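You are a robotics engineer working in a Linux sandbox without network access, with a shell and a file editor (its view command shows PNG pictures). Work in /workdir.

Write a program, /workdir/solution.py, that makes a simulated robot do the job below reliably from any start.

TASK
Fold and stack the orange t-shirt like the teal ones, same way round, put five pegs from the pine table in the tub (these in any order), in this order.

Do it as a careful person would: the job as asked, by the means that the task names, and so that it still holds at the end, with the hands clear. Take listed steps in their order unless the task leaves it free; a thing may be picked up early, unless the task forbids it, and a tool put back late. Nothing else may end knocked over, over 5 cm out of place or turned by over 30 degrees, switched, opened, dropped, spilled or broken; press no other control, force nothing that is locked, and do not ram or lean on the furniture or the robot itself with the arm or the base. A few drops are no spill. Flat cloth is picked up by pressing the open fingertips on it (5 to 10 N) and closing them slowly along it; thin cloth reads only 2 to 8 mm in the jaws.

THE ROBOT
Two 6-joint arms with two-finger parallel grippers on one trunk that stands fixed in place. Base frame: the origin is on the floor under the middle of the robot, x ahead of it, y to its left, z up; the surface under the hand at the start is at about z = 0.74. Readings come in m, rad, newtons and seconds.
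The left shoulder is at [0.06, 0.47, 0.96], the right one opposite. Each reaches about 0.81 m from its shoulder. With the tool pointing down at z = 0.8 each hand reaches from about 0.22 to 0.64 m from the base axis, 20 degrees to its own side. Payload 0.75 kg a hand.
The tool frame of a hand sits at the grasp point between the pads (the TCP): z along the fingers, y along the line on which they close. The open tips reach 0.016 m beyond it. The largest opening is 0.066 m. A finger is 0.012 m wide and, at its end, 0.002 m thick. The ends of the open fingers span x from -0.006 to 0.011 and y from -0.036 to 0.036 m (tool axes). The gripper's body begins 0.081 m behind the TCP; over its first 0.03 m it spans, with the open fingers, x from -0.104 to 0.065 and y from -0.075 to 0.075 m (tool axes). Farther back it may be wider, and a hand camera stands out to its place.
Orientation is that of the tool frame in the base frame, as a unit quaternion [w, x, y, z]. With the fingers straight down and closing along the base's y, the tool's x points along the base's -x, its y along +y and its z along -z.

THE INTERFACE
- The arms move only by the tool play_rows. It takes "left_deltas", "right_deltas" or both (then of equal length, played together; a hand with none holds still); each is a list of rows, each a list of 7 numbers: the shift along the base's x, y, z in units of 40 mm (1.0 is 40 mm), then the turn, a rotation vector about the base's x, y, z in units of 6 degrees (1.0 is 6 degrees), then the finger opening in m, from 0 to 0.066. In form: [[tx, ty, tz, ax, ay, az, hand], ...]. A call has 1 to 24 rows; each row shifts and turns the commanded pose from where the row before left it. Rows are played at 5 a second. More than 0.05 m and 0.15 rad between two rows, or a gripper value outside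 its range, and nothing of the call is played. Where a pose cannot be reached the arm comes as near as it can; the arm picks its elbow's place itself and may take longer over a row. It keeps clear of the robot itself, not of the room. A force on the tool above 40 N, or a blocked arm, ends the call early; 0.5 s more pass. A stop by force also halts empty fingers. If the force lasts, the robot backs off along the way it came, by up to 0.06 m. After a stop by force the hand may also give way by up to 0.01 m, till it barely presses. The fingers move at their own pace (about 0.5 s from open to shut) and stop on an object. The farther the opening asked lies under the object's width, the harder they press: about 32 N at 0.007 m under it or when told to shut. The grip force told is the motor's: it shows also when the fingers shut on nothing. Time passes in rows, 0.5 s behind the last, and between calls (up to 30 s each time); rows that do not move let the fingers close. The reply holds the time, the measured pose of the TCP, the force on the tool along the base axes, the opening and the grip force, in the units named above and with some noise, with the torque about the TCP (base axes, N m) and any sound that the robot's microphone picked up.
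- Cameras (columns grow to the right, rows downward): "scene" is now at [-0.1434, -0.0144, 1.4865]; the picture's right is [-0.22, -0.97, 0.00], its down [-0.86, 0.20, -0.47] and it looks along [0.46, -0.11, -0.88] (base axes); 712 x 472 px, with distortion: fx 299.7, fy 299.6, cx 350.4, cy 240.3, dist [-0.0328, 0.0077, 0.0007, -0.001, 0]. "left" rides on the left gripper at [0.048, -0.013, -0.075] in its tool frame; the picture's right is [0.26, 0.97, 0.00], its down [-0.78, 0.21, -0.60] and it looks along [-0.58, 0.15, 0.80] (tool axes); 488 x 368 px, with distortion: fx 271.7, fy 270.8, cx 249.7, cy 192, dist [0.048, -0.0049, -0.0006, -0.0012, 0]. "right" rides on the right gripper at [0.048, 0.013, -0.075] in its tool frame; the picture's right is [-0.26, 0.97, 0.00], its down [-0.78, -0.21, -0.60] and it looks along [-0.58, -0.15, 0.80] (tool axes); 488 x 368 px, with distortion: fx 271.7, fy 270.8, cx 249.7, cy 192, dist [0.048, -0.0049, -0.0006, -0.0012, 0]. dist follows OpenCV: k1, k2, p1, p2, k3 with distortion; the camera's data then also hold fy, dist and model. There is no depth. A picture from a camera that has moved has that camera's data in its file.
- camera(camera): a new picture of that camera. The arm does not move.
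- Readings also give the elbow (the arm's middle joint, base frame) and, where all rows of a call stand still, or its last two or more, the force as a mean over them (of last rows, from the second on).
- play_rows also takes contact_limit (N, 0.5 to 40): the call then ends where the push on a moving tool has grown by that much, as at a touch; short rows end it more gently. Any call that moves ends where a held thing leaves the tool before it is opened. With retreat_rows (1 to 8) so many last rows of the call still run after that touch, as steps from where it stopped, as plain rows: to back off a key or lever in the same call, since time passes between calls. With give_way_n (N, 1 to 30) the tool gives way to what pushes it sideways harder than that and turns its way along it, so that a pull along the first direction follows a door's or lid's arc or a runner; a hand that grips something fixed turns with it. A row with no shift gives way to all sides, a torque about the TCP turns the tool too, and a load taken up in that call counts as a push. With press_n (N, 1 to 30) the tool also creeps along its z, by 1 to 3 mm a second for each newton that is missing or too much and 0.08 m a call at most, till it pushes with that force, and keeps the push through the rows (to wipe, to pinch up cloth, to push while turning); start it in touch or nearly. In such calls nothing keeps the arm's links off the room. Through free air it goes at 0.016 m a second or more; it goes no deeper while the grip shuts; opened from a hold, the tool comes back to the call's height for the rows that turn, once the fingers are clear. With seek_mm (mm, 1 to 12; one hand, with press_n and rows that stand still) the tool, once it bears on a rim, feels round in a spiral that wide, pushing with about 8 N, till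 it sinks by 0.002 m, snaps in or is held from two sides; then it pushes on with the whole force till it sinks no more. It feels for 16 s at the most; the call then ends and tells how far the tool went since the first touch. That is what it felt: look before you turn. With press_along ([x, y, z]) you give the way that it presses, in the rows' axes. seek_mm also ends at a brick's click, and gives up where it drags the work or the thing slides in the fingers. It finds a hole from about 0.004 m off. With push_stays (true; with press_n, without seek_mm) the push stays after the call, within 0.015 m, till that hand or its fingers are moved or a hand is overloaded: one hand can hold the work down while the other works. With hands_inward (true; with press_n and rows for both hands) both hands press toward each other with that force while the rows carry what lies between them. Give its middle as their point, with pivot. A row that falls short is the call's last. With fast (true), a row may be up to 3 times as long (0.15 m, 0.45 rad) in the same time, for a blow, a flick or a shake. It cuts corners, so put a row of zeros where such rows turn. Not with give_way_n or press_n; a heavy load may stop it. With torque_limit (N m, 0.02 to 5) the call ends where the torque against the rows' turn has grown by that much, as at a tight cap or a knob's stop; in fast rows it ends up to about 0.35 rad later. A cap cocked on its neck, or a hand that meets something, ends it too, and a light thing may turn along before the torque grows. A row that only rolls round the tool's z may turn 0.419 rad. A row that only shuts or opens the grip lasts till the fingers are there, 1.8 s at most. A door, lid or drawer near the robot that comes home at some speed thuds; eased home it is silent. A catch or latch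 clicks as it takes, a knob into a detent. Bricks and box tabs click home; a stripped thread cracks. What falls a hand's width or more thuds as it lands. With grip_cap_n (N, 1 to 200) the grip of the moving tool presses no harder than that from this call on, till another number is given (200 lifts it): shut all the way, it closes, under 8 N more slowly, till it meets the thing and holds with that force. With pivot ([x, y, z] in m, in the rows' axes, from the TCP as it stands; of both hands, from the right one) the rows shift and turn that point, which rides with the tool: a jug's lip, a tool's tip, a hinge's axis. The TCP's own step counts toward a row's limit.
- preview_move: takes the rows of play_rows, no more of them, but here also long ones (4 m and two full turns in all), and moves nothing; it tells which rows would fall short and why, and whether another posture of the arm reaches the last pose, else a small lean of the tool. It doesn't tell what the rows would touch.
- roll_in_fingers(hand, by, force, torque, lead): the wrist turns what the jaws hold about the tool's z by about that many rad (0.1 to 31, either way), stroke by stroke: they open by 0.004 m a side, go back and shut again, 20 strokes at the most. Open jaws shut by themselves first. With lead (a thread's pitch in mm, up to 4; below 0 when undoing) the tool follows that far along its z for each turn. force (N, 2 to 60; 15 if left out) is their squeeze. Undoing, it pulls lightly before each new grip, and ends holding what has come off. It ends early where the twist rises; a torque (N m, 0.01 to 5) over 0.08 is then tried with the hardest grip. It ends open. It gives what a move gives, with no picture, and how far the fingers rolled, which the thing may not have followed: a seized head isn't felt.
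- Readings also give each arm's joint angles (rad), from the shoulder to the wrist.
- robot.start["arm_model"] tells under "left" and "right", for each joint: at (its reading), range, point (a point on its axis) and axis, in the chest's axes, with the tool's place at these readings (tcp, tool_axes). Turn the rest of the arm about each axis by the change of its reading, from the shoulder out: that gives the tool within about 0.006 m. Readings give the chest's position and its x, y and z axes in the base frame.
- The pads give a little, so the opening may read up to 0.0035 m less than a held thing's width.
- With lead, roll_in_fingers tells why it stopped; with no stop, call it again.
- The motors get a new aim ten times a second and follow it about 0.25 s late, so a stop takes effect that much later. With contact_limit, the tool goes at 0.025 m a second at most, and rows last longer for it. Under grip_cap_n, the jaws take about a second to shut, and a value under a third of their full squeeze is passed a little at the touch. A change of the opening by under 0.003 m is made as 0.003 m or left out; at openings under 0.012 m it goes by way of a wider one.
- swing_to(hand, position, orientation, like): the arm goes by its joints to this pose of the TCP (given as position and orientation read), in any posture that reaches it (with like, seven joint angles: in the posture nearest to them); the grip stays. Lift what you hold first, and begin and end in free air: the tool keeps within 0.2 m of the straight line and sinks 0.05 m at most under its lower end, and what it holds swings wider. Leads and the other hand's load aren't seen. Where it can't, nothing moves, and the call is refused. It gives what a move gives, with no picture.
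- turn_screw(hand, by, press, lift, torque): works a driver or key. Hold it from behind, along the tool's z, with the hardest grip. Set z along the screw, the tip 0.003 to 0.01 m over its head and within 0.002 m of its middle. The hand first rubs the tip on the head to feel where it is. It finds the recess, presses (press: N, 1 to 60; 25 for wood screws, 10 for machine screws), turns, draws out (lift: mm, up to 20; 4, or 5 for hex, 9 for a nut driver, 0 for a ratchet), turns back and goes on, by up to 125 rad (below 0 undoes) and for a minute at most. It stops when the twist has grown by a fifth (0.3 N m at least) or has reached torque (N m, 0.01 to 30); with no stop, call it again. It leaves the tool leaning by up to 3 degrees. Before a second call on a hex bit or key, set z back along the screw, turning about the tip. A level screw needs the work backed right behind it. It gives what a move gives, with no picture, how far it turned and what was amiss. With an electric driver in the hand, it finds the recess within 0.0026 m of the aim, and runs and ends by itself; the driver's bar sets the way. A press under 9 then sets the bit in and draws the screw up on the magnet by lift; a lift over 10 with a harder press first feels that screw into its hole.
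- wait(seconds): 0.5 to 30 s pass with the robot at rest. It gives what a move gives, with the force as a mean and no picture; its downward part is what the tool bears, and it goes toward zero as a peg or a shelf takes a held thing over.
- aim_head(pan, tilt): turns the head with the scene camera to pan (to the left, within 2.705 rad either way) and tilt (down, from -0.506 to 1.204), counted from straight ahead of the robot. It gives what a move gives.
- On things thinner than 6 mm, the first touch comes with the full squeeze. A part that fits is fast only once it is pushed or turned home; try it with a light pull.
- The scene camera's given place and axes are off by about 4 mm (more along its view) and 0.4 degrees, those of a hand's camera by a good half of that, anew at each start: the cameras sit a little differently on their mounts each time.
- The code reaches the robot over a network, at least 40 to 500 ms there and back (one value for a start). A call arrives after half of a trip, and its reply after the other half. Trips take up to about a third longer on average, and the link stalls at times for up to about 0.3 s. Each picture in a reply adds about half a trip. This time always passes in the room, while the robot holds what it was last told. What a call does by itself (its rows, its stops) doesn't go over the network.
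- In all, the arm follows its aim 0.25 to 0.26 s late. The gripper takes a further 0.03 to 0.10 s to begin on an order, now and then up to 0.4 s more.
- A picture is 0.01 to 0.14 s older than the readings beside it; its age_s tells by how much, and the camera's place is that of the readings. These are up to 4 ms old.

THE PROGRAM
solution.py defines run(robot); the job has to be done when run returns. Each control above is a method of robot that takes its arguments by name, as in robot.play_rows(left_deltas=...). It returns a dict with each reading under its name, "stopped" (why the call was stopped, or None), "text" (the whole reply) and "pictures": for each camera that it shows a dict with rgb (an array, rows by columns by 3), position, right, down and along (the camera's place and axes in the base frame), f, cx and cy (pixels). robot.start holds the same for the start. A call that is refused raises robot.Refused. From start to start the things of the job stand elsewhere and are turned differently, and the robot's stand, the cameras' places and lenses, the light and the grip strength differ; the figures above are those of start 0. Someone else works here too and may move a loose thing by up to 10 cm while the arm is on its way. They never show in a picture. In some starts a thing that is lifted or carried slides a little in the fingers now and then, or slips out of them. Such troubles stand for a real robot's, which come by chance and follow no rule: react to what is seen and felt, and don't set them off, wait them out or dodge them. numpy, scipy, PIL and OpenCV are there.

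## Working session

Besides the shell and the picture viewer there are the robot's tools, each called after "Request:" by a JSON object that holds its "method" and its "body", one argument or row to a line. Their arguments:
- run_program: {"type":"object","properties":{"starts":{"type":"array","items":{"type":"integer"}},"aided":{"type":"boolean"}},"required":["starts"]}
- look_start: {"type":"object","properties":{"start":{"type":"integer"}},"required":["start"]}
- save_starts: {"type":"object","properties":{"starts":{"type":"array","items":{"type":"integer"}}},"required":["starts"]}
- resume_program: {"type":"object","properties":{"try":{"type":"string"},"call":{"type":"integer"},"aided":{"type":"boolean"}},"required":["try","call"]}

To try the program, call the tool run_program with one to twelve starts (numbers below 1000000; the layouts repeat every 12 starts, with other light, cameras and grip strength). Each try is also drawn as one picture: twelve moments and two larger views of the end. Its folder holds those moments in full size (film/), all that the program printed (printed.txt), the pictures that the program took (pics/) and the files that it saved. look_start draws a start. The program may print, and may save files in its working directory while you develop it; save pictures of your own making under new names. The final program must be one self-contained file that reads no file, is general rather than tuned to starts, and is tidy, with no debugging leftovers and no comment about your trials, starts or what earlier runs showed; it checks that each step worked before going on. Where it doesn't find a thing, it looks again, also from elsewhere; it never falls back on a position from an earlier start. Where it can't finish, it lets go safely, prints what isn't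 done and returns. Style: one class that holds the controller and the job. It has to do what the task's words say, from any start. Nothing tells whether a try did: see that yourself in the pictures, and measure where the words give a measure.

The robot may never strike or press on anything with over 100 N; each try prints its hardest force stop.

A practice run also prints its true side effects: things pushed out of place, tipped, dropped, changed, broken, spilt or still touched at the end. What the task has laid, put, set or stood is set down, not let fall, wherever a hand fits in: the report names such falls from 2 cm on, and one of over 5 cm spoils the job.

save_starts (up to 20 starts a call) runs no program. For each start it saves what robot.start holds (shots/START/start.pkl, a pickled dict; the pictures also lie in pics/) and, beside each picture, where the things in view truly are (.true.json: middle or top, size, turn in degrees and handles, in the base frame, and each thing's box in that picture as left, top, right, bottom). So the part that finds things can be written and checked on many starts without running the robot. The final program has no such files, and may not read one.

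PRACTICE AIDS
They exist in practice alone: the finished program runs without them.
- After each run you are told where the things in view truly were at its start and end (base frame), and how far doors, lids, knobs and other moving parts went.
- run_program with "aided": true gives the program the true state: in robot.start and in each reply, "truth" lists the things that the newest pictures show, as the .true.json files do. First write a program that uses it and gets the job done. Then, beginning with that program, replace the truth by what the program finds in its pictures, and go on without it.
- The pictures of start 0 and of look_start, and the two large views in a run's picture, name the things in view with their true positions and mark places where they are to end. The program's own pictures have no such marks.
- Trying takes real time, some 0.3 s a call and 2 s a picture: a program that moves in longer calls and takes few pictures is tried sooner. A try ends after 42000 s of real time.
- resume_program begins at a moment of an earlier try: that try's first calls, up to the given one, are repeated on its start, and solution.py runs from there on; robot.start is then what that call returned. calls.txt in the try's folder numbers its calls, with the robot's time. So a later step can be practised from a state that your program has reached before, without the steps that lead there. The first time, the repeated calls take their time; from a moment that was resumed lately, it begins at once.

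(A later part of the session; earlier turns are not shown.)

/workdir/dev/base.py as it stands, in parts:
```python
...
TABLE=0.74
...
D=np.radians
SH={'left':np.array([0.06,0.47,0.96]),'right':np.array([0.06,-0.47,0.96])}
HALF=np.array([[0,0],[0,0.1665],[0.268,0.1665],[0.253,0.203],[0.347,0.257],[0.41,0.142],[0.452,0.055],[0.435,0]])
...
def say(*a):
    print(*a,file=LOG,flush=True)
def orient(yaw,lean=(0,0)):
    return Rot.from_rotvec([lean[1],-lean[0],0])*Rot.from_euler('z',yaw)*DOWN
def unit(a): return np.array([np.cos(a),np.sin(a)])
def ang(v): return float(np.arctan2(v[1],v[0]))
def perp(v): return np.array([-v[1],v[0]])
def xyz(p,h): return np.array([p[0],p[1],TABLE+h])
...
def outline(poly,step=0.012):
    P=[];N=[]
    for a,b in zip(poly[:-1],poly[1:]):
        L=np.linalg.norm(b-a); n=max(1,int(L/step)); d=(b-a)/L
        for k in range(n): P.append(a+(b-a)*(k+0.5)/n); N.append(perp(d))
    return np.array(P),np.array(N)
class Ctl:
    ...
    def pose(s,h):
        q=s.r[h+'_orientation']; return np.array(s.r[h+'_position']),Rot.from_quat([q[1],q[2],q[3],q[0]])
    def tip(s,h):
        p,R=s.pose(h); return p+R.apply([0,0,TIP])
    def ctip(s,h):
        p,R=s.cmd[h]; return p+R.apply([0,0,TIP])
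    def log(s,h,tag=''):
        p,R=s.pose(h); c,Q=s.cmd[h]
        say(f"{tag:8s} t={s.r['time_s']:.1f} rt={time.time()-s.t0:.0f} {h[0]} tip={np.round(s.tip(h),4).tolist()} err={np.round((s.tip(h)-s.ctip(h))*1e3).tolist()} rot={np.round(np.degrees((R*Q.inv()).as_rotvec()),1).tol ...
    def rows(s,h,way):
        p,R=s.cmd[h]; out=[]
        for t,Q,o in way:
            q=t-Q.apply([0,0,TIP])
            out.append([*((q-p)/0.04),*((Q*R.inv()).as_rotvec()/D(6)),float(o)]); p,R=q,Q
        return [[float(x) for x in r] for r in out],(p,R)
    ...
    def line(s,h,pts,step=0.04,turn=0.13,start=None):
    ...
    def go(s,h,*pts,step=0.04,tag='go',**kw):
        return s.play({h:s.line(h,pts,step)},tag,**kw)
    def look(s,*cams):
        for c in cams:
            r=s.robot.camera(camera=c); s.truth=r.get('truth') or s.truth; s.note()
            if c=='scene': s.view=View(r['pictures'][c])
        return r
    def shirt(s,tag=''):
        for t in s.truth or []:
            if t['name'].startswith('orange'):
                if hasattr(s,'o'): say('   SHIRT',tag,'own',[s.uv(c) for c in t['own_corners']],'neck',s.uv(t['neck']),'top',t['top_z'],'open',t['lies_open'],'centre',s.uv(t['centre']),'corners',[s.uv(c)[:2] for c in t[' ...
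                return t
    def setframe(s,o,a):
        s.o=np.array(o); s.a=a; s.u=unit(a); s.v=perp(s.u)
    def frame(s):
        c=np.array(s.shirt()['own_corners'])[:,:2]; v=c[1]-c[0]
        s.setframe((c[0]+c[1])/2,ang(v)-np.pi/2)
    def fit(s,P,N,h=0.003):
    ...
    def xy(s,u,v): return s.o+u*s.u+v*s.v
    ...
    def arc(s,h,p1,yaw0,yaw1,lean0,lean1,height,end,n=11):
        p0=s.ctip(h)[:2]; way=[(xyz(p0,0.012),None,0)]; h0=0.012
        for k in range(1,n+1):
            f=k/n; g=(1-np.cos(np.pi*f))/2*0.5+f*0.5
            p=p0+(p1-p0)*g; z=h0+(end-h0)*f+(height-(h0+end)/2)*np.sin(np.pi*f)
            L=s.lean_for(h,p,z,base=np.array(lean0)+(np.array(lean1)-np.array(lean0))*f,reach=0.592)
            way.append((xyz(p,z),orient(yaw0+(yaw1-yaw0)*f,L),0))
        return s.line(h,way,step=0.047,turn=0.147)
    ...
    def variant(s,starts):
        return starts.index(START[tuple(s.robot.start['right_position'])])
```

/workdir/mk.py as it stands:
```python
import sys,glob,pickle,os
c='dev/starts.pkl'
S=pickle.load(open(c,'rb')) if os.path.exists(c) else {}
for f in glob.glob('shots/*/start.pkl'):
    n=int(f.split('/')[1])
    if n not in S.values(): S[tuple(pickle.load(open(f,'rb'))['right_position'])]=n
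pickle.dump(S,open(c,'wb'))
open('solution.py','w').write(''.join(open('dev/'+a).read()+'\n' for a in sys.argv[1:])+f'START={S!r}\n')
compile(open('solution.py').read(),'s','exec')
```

View /workdir/pics/m.png

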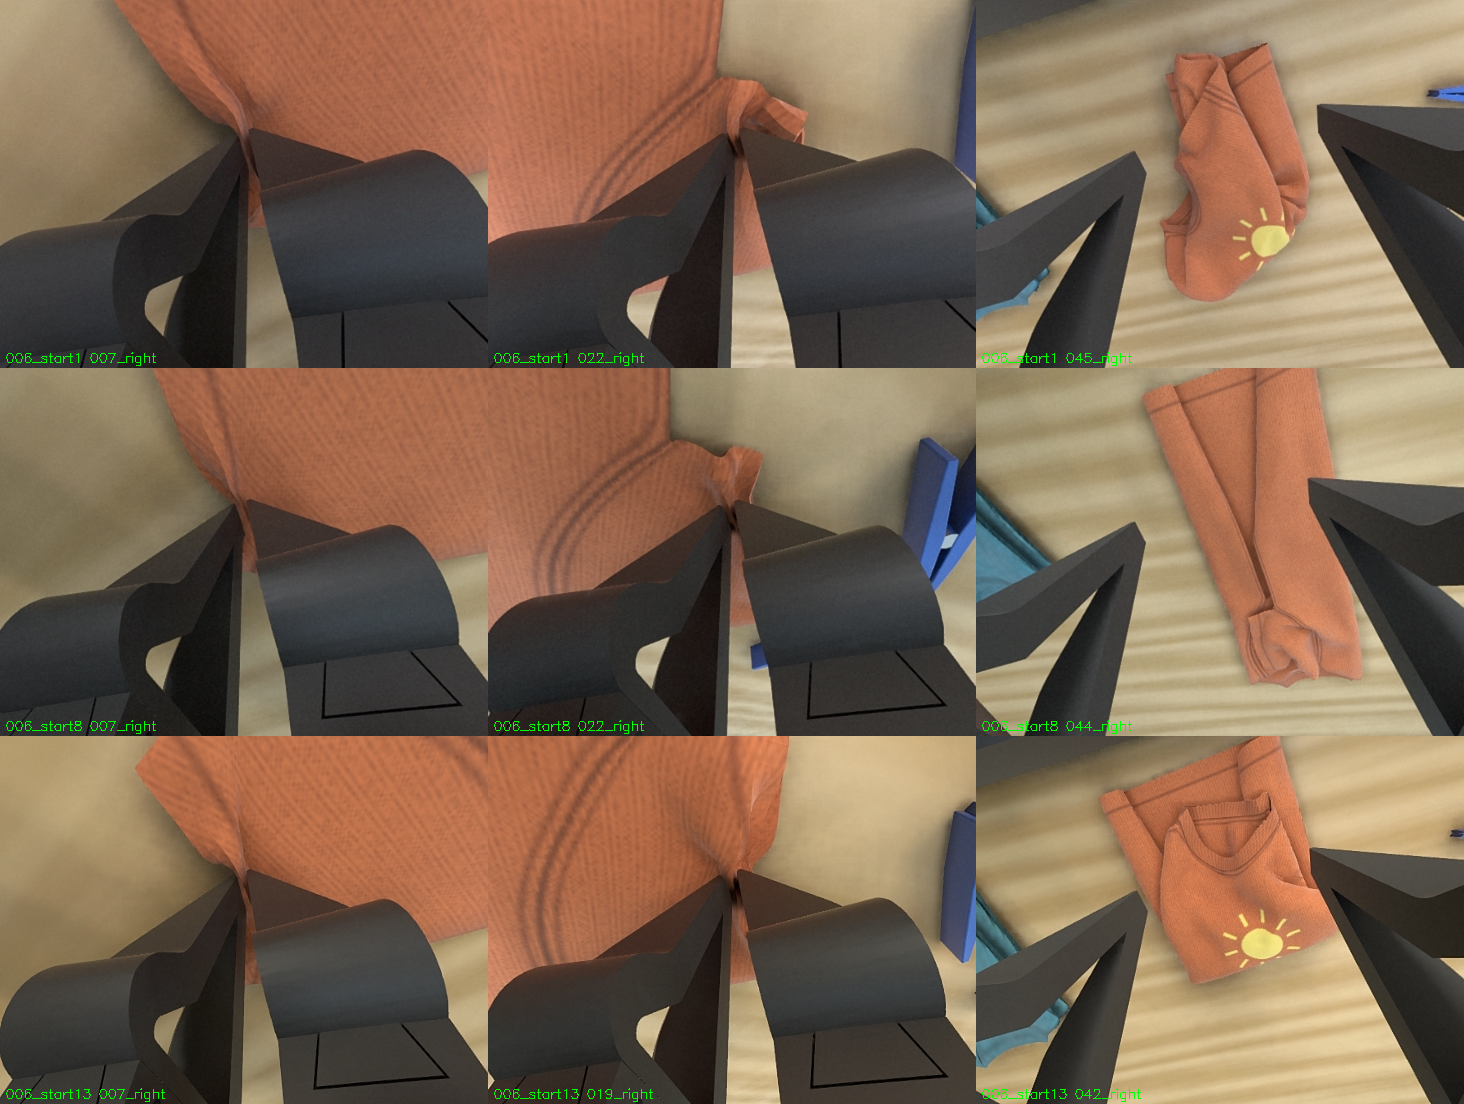

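```bash
cd /workdir; cat > dev/b2.py <<'E'
L1,L2,HAND=0.3059,0.2999,0.2157
def fits(h,tip,R,m=0.0):
    w=tip-R.apply([0,0,HAND])-SH[h]; d=np.linalg.norm(w)
    if d>0.592-m: return False
    return np.arccos(w[2]/d)-np.arccos((L1**2+d*d-L2**2)/(2*L1*d))<1.40-m*4
def radius(h,p): return np.linalg.norm(p[:2]-SH[h][:2])
def stiff(h,p): return 1400*(0.47/min(radius(h,p),0.6))**1.5
class C2(Ctl):
    def play(s,ways,tag='',**kw):
        n=max(len(w) for w in ways.values())
        ways={h:w+[w[-1]]*(n-len(w)) for h,w in ways.items()}
        for i in range(0,n,24):
            a={}
            for h,w in ways.items():
                a[h+'_deltas'],s.cmd[h]=s.rows(h,w[i:i+24]); s.grip[h]=w[i:i+24][-1][2]
            s.r=s.robot.play_rows(**a,**kw)
            for h in ways: s.log(h,tag)
            for l in s.r['text'].split('\n'):
                if 'short' in l or 'sound' in l or 'heard' in l: say('   !!',l)
            if s.r['stopped'] or 'out of reach' in s.r['text']:
                for h in ways: s.cmd[h]=s.pose(h)
                return False
        return True
    def lean_for(s,hand,p,h,dirn=None,base=(0,0),reach=0.585):
        rad=p-SH[hand][:2]; rad/=np.linalg.norm(rad)
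        dirn=rad if dirn is None else dirn*np.sign(dirn@rad)
        for k in np.arange(0,0.9,0.02):
            L=np.array(base)+dirn*k
            if fits(hand,xyz(p,h),orient(0,L),0.592-reach) and fits(hand,xyz(p,-0.015),orient(0,L),0.592-reach): break
        return L
    def fz(s,h): return s.r[h+'_contact_force'][2]
    def press(s,h,p,R,w,h0=0.002,force=8,hover=0.07,low=0.02):
        s.go(h,(xyz(p,hover),R,w),(xyz(p,low+h0),R,w),tag='above')
        e=s.ctip(h)-s.tip(h); k=stiff(h,p)
        s.go(h,(xyz(p,h0-force/k)+e*[0.8,0.8,1],R,w),step=0.012,tag='down')
        for _ in range(3):
            d=force+5-s.fz(h)
            if -8<d<3: break
            s.go(h,(s.ctip(h)-[0,0,np.clip(d/k,-0.004,0.006)],R,w),tag='more')
    def pinch(s,h,p,R,w,h0=0.002,force=9,hover=0.07,low=0.02):
        s.press(h,p,R,w,h0,force,hover,low)
        c=s.ctip(h); z=R.apply([0,0,1]); 
        s.play({h:[(c,R,0)]},'close')
        return s.r[h+'_opening']>0.0007
    def slide(s,h,p0,p1,yaw0,yaw1,w=0.066,force=6,h0=0.002,lean=(0,0),step=0.02,low=0.03,how='pos'):
        s.press(h,p0,orient(yaw0,s.lean_for(h,p0,0.05,base=lean)),w,h0,force,low=low)
        z0=s.tip(h)[2]-TABLE; depth=s.tip(h)[2]-s.ctip(h)[2]
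        n=max(2,int(np.ceil(max(np.linalg.norm(p1-p0)/step,abs(yaw1-yaw0)/0.13)))); way=[]
        for k in range(1,n+1):
            p=p0+(p1-p0)*k/n
            way.append((xyz(p,z0-(force/stiff(h,p) if how=='pos' else depth)),orient(yaw0+(yaw1-yaw0)*k/n,s.lean_for(h,p,0.05,base=lean)),w))
        s.play({h:s.line(h,way)},'slide',**({} if how=='pos' else dict(press_n=force)))
        if how!='pos': s.cmd[h]=(s.pose(h)[0]-[0,0,force/stiff(h,p1)+0.004],s.cmd[h][1])
        s.go(h,(xyz(s.tip(h),0.08),None,None),tag='up')
    def roll(s,h,p1,yaw0,yaw1,lean0,lean1,height,end,n=14,rise=0.25,h0=0.012,shots=(),cams=('left',)):
        p0=s.ctip(h)[:2]; way=[(xyz(p0,h0),None,0)]
        for k in range(1,n+1):
            f=k/n; g=(1-np.cos(np.pi*f))/2*0.5+f*0.5
            up=np.sin(np.pi/2*min(1,f/rise)); dn=np.sin(np.pi/2*min(1,(1-f)/rise))
            z=h0+(height-h0)*up if f<0.5 else end+(height-end)*dn
            p=p0+(p1-p0)*g
            L=s.lean_for(h,p,z,base=np.array(lean0)+(np.array(lean1)-np.array(lean0))*f,reach=0.59)
            way.append((xyz(p,z),orient(yaw0+(yaw1-yaw0)*f,L),0))
        cuts=[0,*shots,n+1]
        for a,b in zip(cuts[:-1],cuts[1:]):
            s.play({h:s.line(h,way[a:b],step=0.047,turn=0.147)},'roll')
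            if shots: s.look(*cams)
    def move_frame(s,p0,p1,da):
        r=s.o-p0; s.setframe(p1+r*np.cos(da)+perp(r)*np.sin(da),s.a+da)
    def refit(s,poly,h=0.006,closed=True):
        P,N=outline(np.array(poly)); s.fit(P,N,h)
    def park(s):
        s.go('right',(xyz((0.26,-0.48),0.28),orient(0),None),tag='park',step=0.048)
def release(s,h,fwd,ro,sweep,end):
    c=s.ctip(h); R=s.cmd[h][1]; c=c.copy(); c[2]+=np.clip(TABLE+end-s.tip(h)[2],-0.012,0.012)*0.7
    s.play({h:[(c,R,ro)]},'open')
    top=c+np.r_[-fwd*0.0,0.10]; y=ang(R.apply([-1,0,0])); 
    if not fits(h,top,R): top[:2]-=0.03*(top[:2]-SH[h][:2])/radius(h,top)
    s.go(h,(c+np.r_[fwd*sweep,0.004],None,None),(c+np.r_[fwd*(sweep+0.005),0.04],None,None),(top,None,None),step=0.025,tag='away')
def side(s,sg,V):
    h='right'; w=V['w']; L=V['L']
    lo,hi=HALF[3]*[1,sg],HALF[4]*[1,sg]; e=lo+(hi-lo)*V['at']; n=np.array([0.5,-sg*0.866])
    a=e+n*(L-w/2); m=e+n*L; y0=sg*D(30)
    b=np.array([m[0]+V['du'],2*sg*V['line']-m[1]+sg*w/2*0.8-sg*0.004])
    l0=s.lean_for(h,s.xy(*a),0.05,unit(s.a+y0))
    s.pinch(h,s.xy(*a),orient(s.a+y0,l0),w)
    s.play({h:s.arc(h,s.xy(*b),s.a+y0,s.a-y0,l0,s.v*sg*V['lean'],V['hf']*abs(m[1]-sg*V['line']),0.016)},'arc')
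    release(s,h,-sg*s.v,V['ro'],V['sweep'],0.018)
    s.park(); s.look('scene')
STRIP=[[0,-0.092],[0,0.092],[0.432,0.092],[0.452,0.055],[0.435,0],[0.452,-0.055],[0.432,-0.092],[0,-0.092]]
def sides(s,V):
    s.play({'left':s.line('left',[(xyz((0.42,0.08),0.13),orient(-np.pi/2,(0,-D(10))),0.066)]),'right':s.line('right',[(xyz((0.26,-0.48),0.28),orient(0),None)])},'obs')
    s.look('scene')
    P,N=outline(HALF); s.fit(np.r_[P,P*[1,-1]],np.r_[N,N*[1,-1]]); s.shirt('start')
    side(s,-1,V)
    s.fit(np.r_[P,P[-4:]*[1,-1]],np.r_[N,N[-4:]*[1,-1]]); s.shirt('right')
    side(s,1,V); s.refit(STRIP); s.shirt('left')
    say('   EDGE R',np.round(s.side(-1)[1],3).tolist(),'\n   EDGE L',np.round(s.side(1)[1],3).tolist())
def closeup(s,p):
    s.go('right',(xyz(p-[0.03,0],0.2),orient(0,s.lean_for('right',p-[0.03,0],0.2,base=(-D(12),0))),0.066)); s.look('right')
E
cat > dev/e4.py <<'E'
def half(s,V):
    h='right'; w=V['hw']; opt=V['opt']; fwd=s.u if opt==1 else -s.u; sg=1 if opt==1 else -1
    edge=0 if opt==1 else 0.435
    if V['along']=='u':
        L=V['hL']; ua=edge+sg*(L-w/2); ub=0.435-edge-sg*(L+w/2*0.8-0.004); y=s.a+np.pi/2
    else:
        ua=edge+sg*V['hL']; ub=0.435-ua; y=s.a
    a=s.xy(ua,V['v']); b=s.xy(ub,V['v'])
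    base=-fwd*V['l0']
    l0=s.lean_for(h,a,0.02,dirn=None if V['along']=='u' else s.u,base=base,reach=0.592)
    l1=fwd*V['l1']
    ok=s.pinch(h,a,orient(y,l0),w,hover=0.06,h0=V.get('h0',0.002),low=0.03)
    s.look(h)
    s.roll(h,b,y,y,l0,l1,V['hh'],0.025,shots=(4,8))
    s.look('scene')
    release(s,h,fwd,0.012 if V['along']=='u' else 0.02,0.025,0.028)
    s.park(); s.look('scene'); s.shirt('half')
def run(robot):
    s=C2(robot); s.frame()
    k=s.variant([0,1,7,8,12,13,19,20,24,25,31,32])
    V=dict(w=0.03,L=0.02,at=0.5,du=0.015,line=0.1,lean=D(35),hf=0.55,ro=0.012,sweep=0.04,opt=2,hw=0.03,hL=0.022,hh=0.045,along='u',v=0,l0=0,l1=0,pre=None)
    A=dict(along='v',hL=0.01)
    V.update([dict(pre=(-0.02,0,0)),dict(A),dict(hh=0.075,pre=(-0.02,0,0)),dict(A,hh=0.075),dict(A,v=-0.085,hL=0.02,hw=0.05,hh=0.055),dict(A,hL=0.045,hw=0.045,hh=0.055,h0=0.006),
      dict(opt=1,pre=(0.045,0,0)),dict(A,opt=1,pre=(0.045,0,0),how='force'),dict(opt=1,hh=0.075,pre=(0.045,0,0)),
      dict(A,pre=(0,0,D(-70)),l0=-D(0),l1=D(0),hh=0.055),dict(A,pre=(0,0,D(-70)),l0=-D(-40),l1=D(-40),hh=0.055),dict(pre=(0,0,D(-70)),l1=D(-35),hh=0.055,how='force')][k])
    say(V)
    sides(s,V)
    if V['pre']:
        dx,dy,da=V['pre']; p=s.xy(0.23,0); q=p+[dx,dy]
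        if da: q=q+[0.05,0.0]
        s.slide('right',p,q,s.a+np.pi/2,s.a+np.pi/2+da,how=V.get('how','pos'))
        s.move_frame(p,q,da); s.park(); s.look('scene'); s.shirt('slid raw'); s.refit(STRIP); s.shirt('slid')
    half(s,V); s.look('left')
    closeup(s,s.xy(0.33 if V['opt']==1 else 0.11,0))
E
python mk.py base.py b2.py e4.py
```

```text
(no output)
```

Request:
{"method": "run_program", "body": {
  "starts": [0,1,7,8,12,13,19,20,24,25,31,32],
  "aided": true
}}

```text
start 0: the program ran to its end; ended at 65 s after 42 calls; force stops 0; side effects: none; picture: runs/008_start0/film.png
truly, at the start (base frame, m): orange t-shirt middle [0.441, -0.265, 0.742], its own corners (two of the hem, then the upper outer ends) [[0.228, -0.454, 0.742], [0.193, -0.123, 0.742], [0.529, -0.001, 0.743], [0.582, -0.504, 0.743]], the middle of its top edge [0.643, -0.243, 0.742], 100% lying open; peg middle [0.304, 0.161, 0.748], turned 112.0 degrees; peg tub top [0.739, 0.26, 0.744], turned 75.0 degrees; peg middle [0.327, -0.06, 0.748], turned -169.0 degrees; peg middle [0.59, 0.117, 0.748], turned -60.0 degrees; peg middle [0.236, 0.002, 0.748], turned 89.0 degrees; peg middle [0.469, 0.12, 0.748], turned -23.0 degrees
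truly, at the end (base frame, m): orange t-shirt middle [0.307, -0.273, 0.757], its own corners (two of the hem, then the upper outer ends) [[0.195, -0.349, 0.746], [0.176, -0.202, 0.747], [0.379, -0.268, 0.745], [0.361, -0.249, 0.749]], the middle of its top edge [0.229, -0.267, 0.76], 28% lying open; peg middle [0.304, 0.161, 0.748], turned 112.0 degrees; peg tub top [0.739, 0.26, 0.744], turned 75.0 degrees; peg middle [0.327, -0.06, 0.748], turned -169.0 degrees; peg middle [0.59, 0.117, 0.748], turned -60.0 degrees; peg middle [0.236, 0.002, 0.748], turned 89.0 degrees; peg middle [0.469, 0.12, 0.748], turned -23.0 degrees; tub middle [0.739, 0.26, 0.762], turned 75.0 degrees; folded teal t-shirt middle [0.356, -0.616, 0.771], turned -90.0 degrees; folded teal t-shirt middle [0.355, -0.613, 0.75], turned -93.0 degrees

start 1: the program ran to its end; ended at 63 s after 36 calls; force stops 0; side effects: none; picture: runs/008_start1/film.png
truly, at the start (base frame, m): orange t-shirt middle [0.441, -0.264, 0.742], its own corners (two of the hem, then the upper outer ends) [[0.228, -0.454, 0.742], [0.193, -0.123, 0.742], [0.529, -0.001, 0.743], [0.582, -0.503, 0.743]], the middle of its top edge [0.643, -0.243, 0.742], 100% lying open; peg middle [0.417, 0.182, 0.748], turned -141.0 degrees; peg tub top [0.699, 0.211, 0.744], turned -175.0 degrees; peg middle [0.51, 0.152, 0.748], turned 153.0 degrees; peg middle [0.346, -0.03, 0.748], turned -105.0 degrees; peg middle [0.472, 0.042, 0.748], turned -131.0 degrees; peg middle [0.368, 0.058, 0.748], turned -47.0 degrees
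truly, at the end (base frame, m): orange t-shirt middle [0.448, -0.271, 0.748], its own corners (two of the hem, then the upper outer ends) [[0.23, -0.382, 0.747], [0.23, -0.256, 0.746], [0.52, -0.267, 0.774], [0.551, -0.227, 0.754]], the middle of its top edge [0.635, -0.239, 0.743], 54% lying open; peg middle [0.417, 0.182, 0.748], turned -141.0 degrees; peg tub top [0.699, 0.211, 0.744], turned -175.0 degrees; peg middle [0.51, 0.152, 0.748], turned 153.0 degrees; peg middle [0.346, -0.03, 0.748], turned -105.0 degrees; peg middle [0.472, 0.042, 0.748], turned -131.0 degrees; peg middle [0.368, 0.058, 0.748], turned -47.0 degrees; tub middle [0.699, 0.211, 0.762], turned -175.0 degrees; folded teal t-shirt middle [0.36, -0.651, 0.771], turned -80.0 degrees; folded teal t-shirt middle [0.36, -0.642, 0.75], turned -83.0 degrees

start 7: the program ran to its end; ended at 60 s after 42 calls; force stops 0; side effects: none; picture: runs/008_start7/film.png
truly, at the start (base frame, m): orange t-shirt middle [0.456, -0.265, 0.742], its own corners (two of the hem, then the upper outer ends) [[0.253, -0.466, 0.742], [0.201, -0.137, 0.742], [0.53, 0.002, 0.743], [0.609, -0.497, 0.743]], the middle of its top edge [0.656, -0.234, 0.742], 100% lying open; peg middle [0.279, -0.047, 0.748], turned 59.0 degrees; peg tub top [0.727, 0.302, 0.744], turned -100.0 degrees; peg middle [0.403, 0.048, 0.748], turned -93.0 degrees; peg middle [0.268, 0.188, 0.748], turned -10.0 degrees; peg middle [0.536, 0.031, 0.748], turned -4.0 degrees; peg middle [0.574, 0.121, 0.748], turned 94.0 degrees; tub middle [0.727, 0.302, 0.762], turned -100.0 degrees
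truly, at the end (base frame, m): orange t-shirt middle [0.459, -0.26, 0.747], its own corners (two of the hem, then the upper outer ends) [[0.254, -0.377, 0.747], [0.218, -0.211, 0.747], [0.58, -0.248, 0.758], [0.58, -0.208, 0.746]], the middle of its top edge [0.653, -0.23, 0.742], 57% lying open; peg middle [0.279, -0.047, 0.748], turned 59.0 degrees; peg tub top [0.727, 0.302, 0.744], turned -100.0 degrees; peg middle [0.403, 0.048, 0.748], turned -93.0 degrees; peg middle [0.268, 0.188, 0.748], turned -10.0 degrees; peg middle [0.536, 0.031, 0.748], turned -4.0 degrees; peg middle [0.574, 0.121, 0.748], turned 94.0 degrees; tub middle [0.727, 0.302, 0.762], turned -100.0 degrees; folded teal t-shirt middle [0.367, -0.649, 0.771], turned -97.0 degrees; folded teal t-shirt middle [0.365, -0.651, 0.75], turned -99.0 degrees

start 8: the program ran to its end; ended at 55 s after 36 calls; force stops 0; side effects: none; picture: runs/008_start8/film.png
truly, at the start (base frame, m): orange t-shirt middle [0.441, -0.265, 0.742], its own corners (two of the hem, then the upper outer ends) [[0.228, -0.454, 0.742], [0.193, -0.123, 0.742], [0.529, -0.001, 0.743], [0.582, -0.504, 0.743]], the middle of its top edge [0.643, -0.243, 0.742], 100% lying open; peg middle [0.479, 0.058, 0.748], turned 35.0 degrees; peg tub top [0.687, 0.298, 0.744], turned 105.0 degrees; peg middle [0.379, 0.184, 0.748], turned -112.0 degrees; peg middle [0.361, 0.087, 0.748], turned -169.0 degrees; peg middle [0.577, 0.062, 0.748], turned 154.0 degrees; peg middle [0.347, 0.01, 0.748], turned 170.0 degrees
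truly, at the end (base frame, m): orange t-shirt middle [0.324, -0.291, 0.755], its own corners (two of the hem, then the upper outer ends) [[0.218, -0.364, 0.747], [0.217, -0.221, 0.746], [0.327, -0.332, 0.745], [0.298, -0.289, 0.749]], the middle of its top edge [0.241, -0.306, 0.766], 28% lying open; peg middle [0.479, 0.058, 0.748], turned 35.0 degrees; peg tub top [0.687, 0.298, 0.744], turned 105.0 degrees; peg middle [0.379, 0.184, 0.748], turned -112.0 degrees; peg middle [0.361, 0.087, 0.748], turned -169.0 degrees; peg middle [0.577, 0.062, 0.748], turned 154.0 degrees; peg middle [0.347, 0.01, 0.748], turned 170.0 degrees; tub middle [0.687, 0.298, 0.762], turned 105.0 degrees; folded teal t-shirt middle [0.36, -0.629, 0.771], turned -72.0 degrees; folded teal t-shirt middle [0.358, -0.623, 0.75], turned -74.0 degrees

start 12: the program ran to its end; ended at 62 s after 36 calls; force stops 0; side effects: none; picture: runs/008_start12/film.png
truly, at the start (base frame, m): orange t-shirt middle [0.441, -0.265, 0.742], its own corners (two of the hem, then the upper outer ends) [[0.228, -0.454, 0.742], [0.193, -0.123, 0.742], [0.529, -0.001, 0.743], [0.582, -0.504, 0.743]], the middle of its top edge [0.643, -0.243, 0.742], 100% lying open; peg middle [0.304, 0.161, 0.748], turned 112.0 degrees; peg tub top [0.739, 0.26, 0.744], turned 75.0 degrees; peg middle [0.327, -0.06, 0.748], turned -169.0 degrees; peg middle [0.59, 0.117, 0.748], turned -60.0 degrees; peg middle [0.236, 0.002, 0.748], turned 89.0 degrees; peg middle [0.469, 0.12, 0.748], turned -23.0 degrees; tub middle [0.739, 0.26, 0.762], turned 75.0 degrees
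truly, at the end (base frame, m): orange t-shirt middle [0.246, -0.299, 0.749], its own corners (two of the hem, then the upper outer ends) [[0.151, -0.239, 0.65], [0.149, -0.123, 0.743], [0.275, -0.327, 0.795], [0.305, -0.35, 0.784]], the middle of its top edge [0.267, -0.373, 0.751], 33% lying open; peg middle [0.304, 0.161, 0.748], turned 112.0 degrees; peg tub top [0.739, 0.26, 0.744], turned 75.0 degrees; peg middle [0.327, -0.06, 0.748], turned -169.0 degrees; peg middle [0.59, 0.117, 0.748], turned -60.0 degrees; peg middle [0.236, 0.002, 0.748], turned 89.0 degrees; peg middle [0.469, 0.12, 0.748], turned -23.0 degrees; tub middle [0.739, 0.26, 0.762], turned 75.0 degrees; folded teal t-shirt middle [0.356, -0.616, 0.771], turned -90.0 degrees; folded teal t-shirt middle [0.355, -0.613, 0.75], turned -93.0 degrees

start 13: the program ran to its end; ended at 65 s after 37 calls; force stops 0; side effects: none; picture: runs/008_start13/film.png
truly, at the start (base frame, m): orange t-shirt middle [0.441, -0.264, 0.742], its own corners (two of the hem, then the upper outer ends) [[0.228, -0.454, 0.742], [0.193, -0.123, 0.742], [0.529, -0.001, 0.743], [0.582, -0.503, 0.743]], the middle of its top edge [0.643, -0.243, 0.742], 100% lying open; peg middle [0.417, 0.182, 0.748], turned -141.0 degrees; peg tub top [0.699, 0.211, 0.744], turned -175.0 degrees; peg middle [0.51, 0.152, 0.748], turned 153.0 degrees; peg middle [0.346, -0.03, 0.748], turned -105.0 degrees; peg middle [0.472, 0.042, 0.748], turned -131.0 degrees; peg middle [0.368, 0.058, 0.748], turned -47.0 degrees; tub middle [0.699, 0.211, 0.762], turned -175.0 degrees
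truly, at the end (base frame, m): orange t-shirt middle [0.359, -0.31, 0.756], its own corners (two of the hem, then the upper outer ends) [[0.232, -0.379, 0.747], [0.23, -0.226, 0.747], [0.222, -0.339, 0.761], [0.444, -0.302, 0.745]], the middle of its top edge [0.406, -0.337, 0.755], 32% lying open; peg middle [0.417, 0.182, 0.748], turned -141.0 degrees; peg middle [0.51, 0.152, 0.748], turned 153.0 degrees; peg middle [0.346, -0.03, 0.748], turned -105.0 degrees; peg middle [0.472, 0.042, 0.748], turned -131.0 degrees; peg middle [0.368, 0.058, 0.748], turned -47.0 degrees; tub middle [0.699, 0.211, 0.762], turned -175.0 degrees; folded teal t-shirt middle [0.36, -0.651, 0.771], turned -80.0 degrees; folded teal t-shirt middle [0.36, -0.642, 0.75], turned -83.0 degrees

start 19: the program ran to its end; ended at 70 s after 42 calls; force stops 0; side effects: none; picture: runs/008_start19/film.png
truly, at the start (base frame, m): orange t-shirt middle [0.456, -0.265, 0.742], its own corners (two of the hem, then the upper outer ends) [[0.253, -0.466, 0.742], [0.201, -0.137, 0.742], [0.53, 0.002, 0.743], [0.609, -0.497, 0.743]], the middle of its top edge [0.656, -0.234, 0.742], 100% lying open; peg middle [0.279, -0.047, 0.748], turned 59.0 degrees; peg tub top [0.727, 0.302, 0.744], turned -100.0 degrees; peg middle [0.403, 0.048, 0.748], turned -93.0 degrees; peg middle [0.268, 0.188, 0.748], turned -10.0 degrees; peg middle [0.536, 0.031, 0.748], turned -4.0 degrees; peg middle [0.574, 0.121, 0.748], turned 94.0 degrees; tub middle [0.727, 0.302, 0.762], turned -100.0 degrees
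truly, at the end (base frame, m): orange t-shirt middle [0.563, -0.232, 0.755], its own corners (two of the hem, then the upper outer ends) [[0.579, -0.236, 0.769], [0.55, -0.207, 0.777], [0.614, -0.251, 0.749], [0.611, -0.183, 0.752]], the middle of its top edge [0.685, -0.226, 0.742], 27% lying open; peg middle [0.279, -0.047, 0.748], turned 59.0 degrees; peg tub top [0.727, 0.302, 0.744], turned -100.0 degrees; peg middle [0.403, 0.048, 0.748], turned -93.0 degrees; peg middle [0.268, 0.188, 0.748], turned -10.0 degrees; peg middle [0.536, 0.031, 0.748], turned -4.0 degrees; peg middle [0.574, 0.121, 0.748], turned 94.0 degrees; tub middle [0.727, 0.302, 0.762], turned -100.0 degrees

start 20: the program ran to its end; ended at 73 s after 42 calls; force stops 0; side effects: none; picture: runs/008_start20/film.png
truly, at the start (base frame, m): orange t-shirt middle [0.441, -0.265, 0.742], its own corners (two of the hem, then the upper outer ends) [[0.228, -0.454, 0.742], [0.193, -0.123, 0.742], [0.529, -0.001, 0.743], [0.582, -0.504, 0.743]], the middle of its top edge [0.643, -0.243, 0.742], 100% lying open; peg middle [0.479, 0.058, 0.748], turned 35.0 degrees; peg tub top [0.687, 0.298, 0.744], turned 105.0 degrees; peg middle [0.379, 0.184, 0.748], turned -112.0 degrees; peg middle [0.361, 0.087, 0.748], turned -169.0 degrees; peg middle [0.577, 0.062, 0.748], turned 154.0 degrees; peg middle [0.347, 0.01, 0.748], turned 170.0 degrees
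truly, at the end (base frame, m): orange t-shirt middle [0.605, -0.252, 0.754], its own corners (two of the hem, then the upper outer ends) [[0.596, -0.275, 0.757], [0.626, -0.237, 0.774], [0.647, -0.294, 0.749], [0.631, -0.224, 0.75]], the middle of its top edge [0.715, -0.224, 0.742], 28% lying open; peg middle [0.479, 0.058, 0.748], turned 35.0 degrees; peg tub top [0.687, 0.298, 0.744], turned 105.0 degrees; peg middle [0.379, 0.184, 0.748], turned -112.0 degrees; peg middle [0.361, 0.087, 0.748], turned -169.0 degrees; peg middle [0.577, 0.062, 0.748], turned 154.0 degrees; peg middle [0.347, 0.01, 0.748], turned 170.0 degrees; tub middle [0.687, 0.298, 0.762], turned 105.0 degrees

start 24: the program ran to its end; ended at 84 s after 45 calls; force stops 0; side effects: none; picture: runs/008_start24/film.png
truly, at the start (base frame, m): orange t-shirt middle [0.441, -0.265, 0.742], its own corners (two of the hem, then the upper outer ends) [[0.228, -0.454, 0.742], [0.193, -0.123, 0.742], [0.529, -0.001, 0.743], [0.582, -0.504, 0.743]], the middle of its top edge [0.643, -0.243, 0.742], 100% lying open; peg middle [0.304, 0.161, 0.748], turned 112.0 degrees; peg tub top [0.739, 0.26, 0.744], turned 75.0 degrees; peg middle [0.327, -0.06, 0.748], turned -169.0 degrees; peg middle [0.59, 0.117, 0.748], turned -60.0 degrees; peg middle [0.236, 0.002, 0.748], turned 89.0 degrees; peg middle [0.469, 0.12, 0.748], turned -23.0 degrees
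truly, at the end (base frame, m): orange t-shirt middle [0.47, -0.258, 0.747], its own corners (two of the hem, then the upper outer ends) [[0.26, -0.356, 0.746], [0.239, -0.206, 0.746], [0.591, -0.274, 0.759], [0.587, -0.202, 0.751]], the middle of its top edge [0.664, -0.236, 0.742], 55% lying open; peg middle [0.304, 0.161, 0.748], turned 112.0 degrees; peg tub top [0.739, 0.26, 0.744], turned 75.0 degrees; peg middle [0.327, -0.06, 0.748], turned -169.0 degrees; peg middle [0.59, 0.117, 0.748], turned -60.0 degrees; peg middle [0.236, 0.002, 0.748], turned 89.0 degrees; peg middle [0.469, 0.12, 0.748], turned -23.0 degrees; tub middle [0.739, 0.26, 0.762], turned 75.0 degrees

start 25: the program ran to its end; ended at 69 s after 42 calls; force stops 0; side effects: none; picture: runs/008_start25/film.png
truly, at the start (base frame, m): orange t-shirt middle [0.441, -0.265, 0.742], its own corners (two of the hem, then the upper outer ends) [[0.228, -0.454, 0.742], [0.193, -0.123, 0.742], [0.529, -0.001, 0.743], [0.582, -0.504, 0.743]], the middle of its top edge [0.643, -0.243, 0.742], 100% lying open; peg middle [0.417, 0.182, 0.748], turned -141.0 degrees; peg tub top [0.699, 0.21, 0.744], turned -175.0 degrees; peg middle [0.51, 0.151, 0.748], turned 153.0 degrees; peg middle [0.346, -0.03, 0.748], turned -105.0 degrees; peg middle [0.472, 0.042, 0.748], turned -131.0 degrees; peg middle [0.368, 0.057, 0.748], turned -48.0 degrees
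truly, at the end (base frame, m): orange t-shirt middle [0.474, -0.286, 0.748], its own corners (two of the hem, then the upper outer ends) [[0.245, -0.36, 0.748], [0.267, -0.231, 0.752], [0.613, -0.285, 0.765], [0.587, -0.273, 0.754]], the middle of its top edge [0.666, -0.259, 0.742], 54% lying open; peg middle [0.417, 0.182, 0.748], turned -141.0 degrees; peg tub top [0.699, 0.21, 0.744], turned -175.0 degrees; peg middle [0.51, 0.151, 0.748], turned 153.0 degrees; peg middle [0.346, -0.03, 0.748], turned -105.0 degrees; peg middle [0.472, 0.042, 0.748], turned -131.0 degrees; peg middle [0.368, 0.057, 0.748], turned -48.0 degrees; tub middle [0.699, 0.21, 0.762], turned -175.0 degrees; folded teal t-shirt middle [0.36, -0.651, 0.771], turned -80.0 degrees; folded teal t-shirt middle [0.36, -0.642, 0.75], turned -83.0 degrees

start 31: the program ran to its end; ended at 66 s after 42 calls; force stops 0; side effects: none; picture: runs/008_start31/film.png
truly, at the start (base frame, m): orange t-shirt middle [0.456, -0.265, 0.742], its own corners (two of the hem, then the upper outer ends) [[0.253, -0.466, 0.742], [0.201, -0.137, 0.742], [0.53, 0.002, 0.743], [0.609, -0.497, 0.743]], the middle of its top edge [0.656, -0.234, 0.742], 100% lying open; peg middle [0.279, -0.047, 0.748], turned 59.0 degrees; peg tub top [0.727, 0.302, 0.744], turned -100.0 degrees; peg middle [0.403, 0.048, 0.748], turned -93.0 degrees; peg middle [0.268, 0.188, 0.748], turned -10.0 degrees; peg middle [0.536, 0.031, 0.748], turned -4.0 degrees; peg middle [0.574, 0.121, 0.748], turned 94.0 degrees; tub middle [0.727, 0.302, 0.762], turned -100.0 degrees
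truly, at the end (base frame, m): orange t-shirt middle [0.374, -0.244, 0.754], its own corners (two of the hem, then the upper outer ends) [[0.273, -0.385, 0.747], [0.268, -0.24, 0.746], [0.456, -0.214, 0.769], [0.373, -0.166, 0.741]], the middle of its top edge [0.32, -0.128, 0.742], 37% lying open; peg middle [0.279, -0.047, 0.748], turned 59.0 degrees; peg tub top [0.727, 0.302, 0.744], turned -100.0 degrees; peg middle [0.403, 0.048, 0.748], turned -93.0 degrees; peg middle [0.268, 0.188, 0.748], turned -10.0 degrees; peg middle [0.536, 0.031, 0.748], turned -4.0 degrees; peg middle [0.574, 0.121, 0.748], turned 94.0 degrees; tub middle [0.727, 0.302, 0.762], turned -100.0 degrees; folded teal t-shirt middle [0.367, -0.649, 0.771], turned -97.0 degrees; folded teal t-shirt middle [0.365, -0.651, 0.75], turned -99.0 degrees

start 32: the program ran to its end; ended at 78 s after 42 calls; force stops 0; side effects: none; picture: runs/008_start32/film.png
truly, at the start (base frame, m): orange t-shirt middle [0.441, -0.264, 0.742], its own corners (two of the hem, then the upper outer ends) [[0.228, -0.454, 0.742], [0.193, -0.123, 0.742], [0.529, -0.001, 0.743], [0.582, -0.503, 0.743]], the middle of its top edge [0.643, -0.243, 0.742], 100% lying open; peg middle [0.479, 0.058, 0.748], turned 35.0 degrees; peg tub top [0.687, 0.298, 0.744], turned 105.0 degrees; peg middle [0.379, 0.184, 0.748], turned -112.0 degrees; peg middle [0.361, 0.087, 0.748], turned -169.0 degrees; peg middle [0.577, 0.063, 0.748], turned 154.0 degrees; peg middle [0.347, 0.01, 0.748], turned 170.0 degrees
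truly, at the end (base frame, m): orange t-shirt middle [0.481, -0.264, 0.75], its own corners (two of the hem, then the upper outer ends) [[0.263, -0.248, 0.746], [0.326, -0.123, 0.745], [0.58, -0.325, 0.758], [0.573, -0.266, 0.763]], the middle of its top edge [0.654, -0.278, 0.742], 49% lying open; peg middle [0.479, 0.058, 0.748], turned 35.0 degrees; peg tub top [0.687, 0.298, 0.744], turned 105.0 degrees; peg middle [0.379, 0.184, 0.748], turned -112.0 degrees; peg middle [0.361, 0.087, 0.748], turned -169.0 degrees; peg middle [0.577, 0.063, 0.748], turned 154.0 degrees; peg middle [0.347, 0.01, 0.748], turned 170.0 degrees; tub middle [0.687, 0.298, 0.762], turned 105.0 degrees
```

```bash
cd /workdir; A=""; for i in 0 1 7 8 12 13 19 20 24 25 31 32; do A="$A 008_start$i:-1"; done; BOX=0.15,0.78,-0.55,0.0 RES=0.0016 python mont.py pics/m.png o 4 $A; A=""; for i in 0 1 7 8 12 13 19 20 24 25 31 32; do A="$A 008_start$i:2"; done; BOX=0.15,0.78,-0.55,0.0 RES=0.0016 python mont.py pics/m2.png o 4 $A
```

```text
(no output)
```

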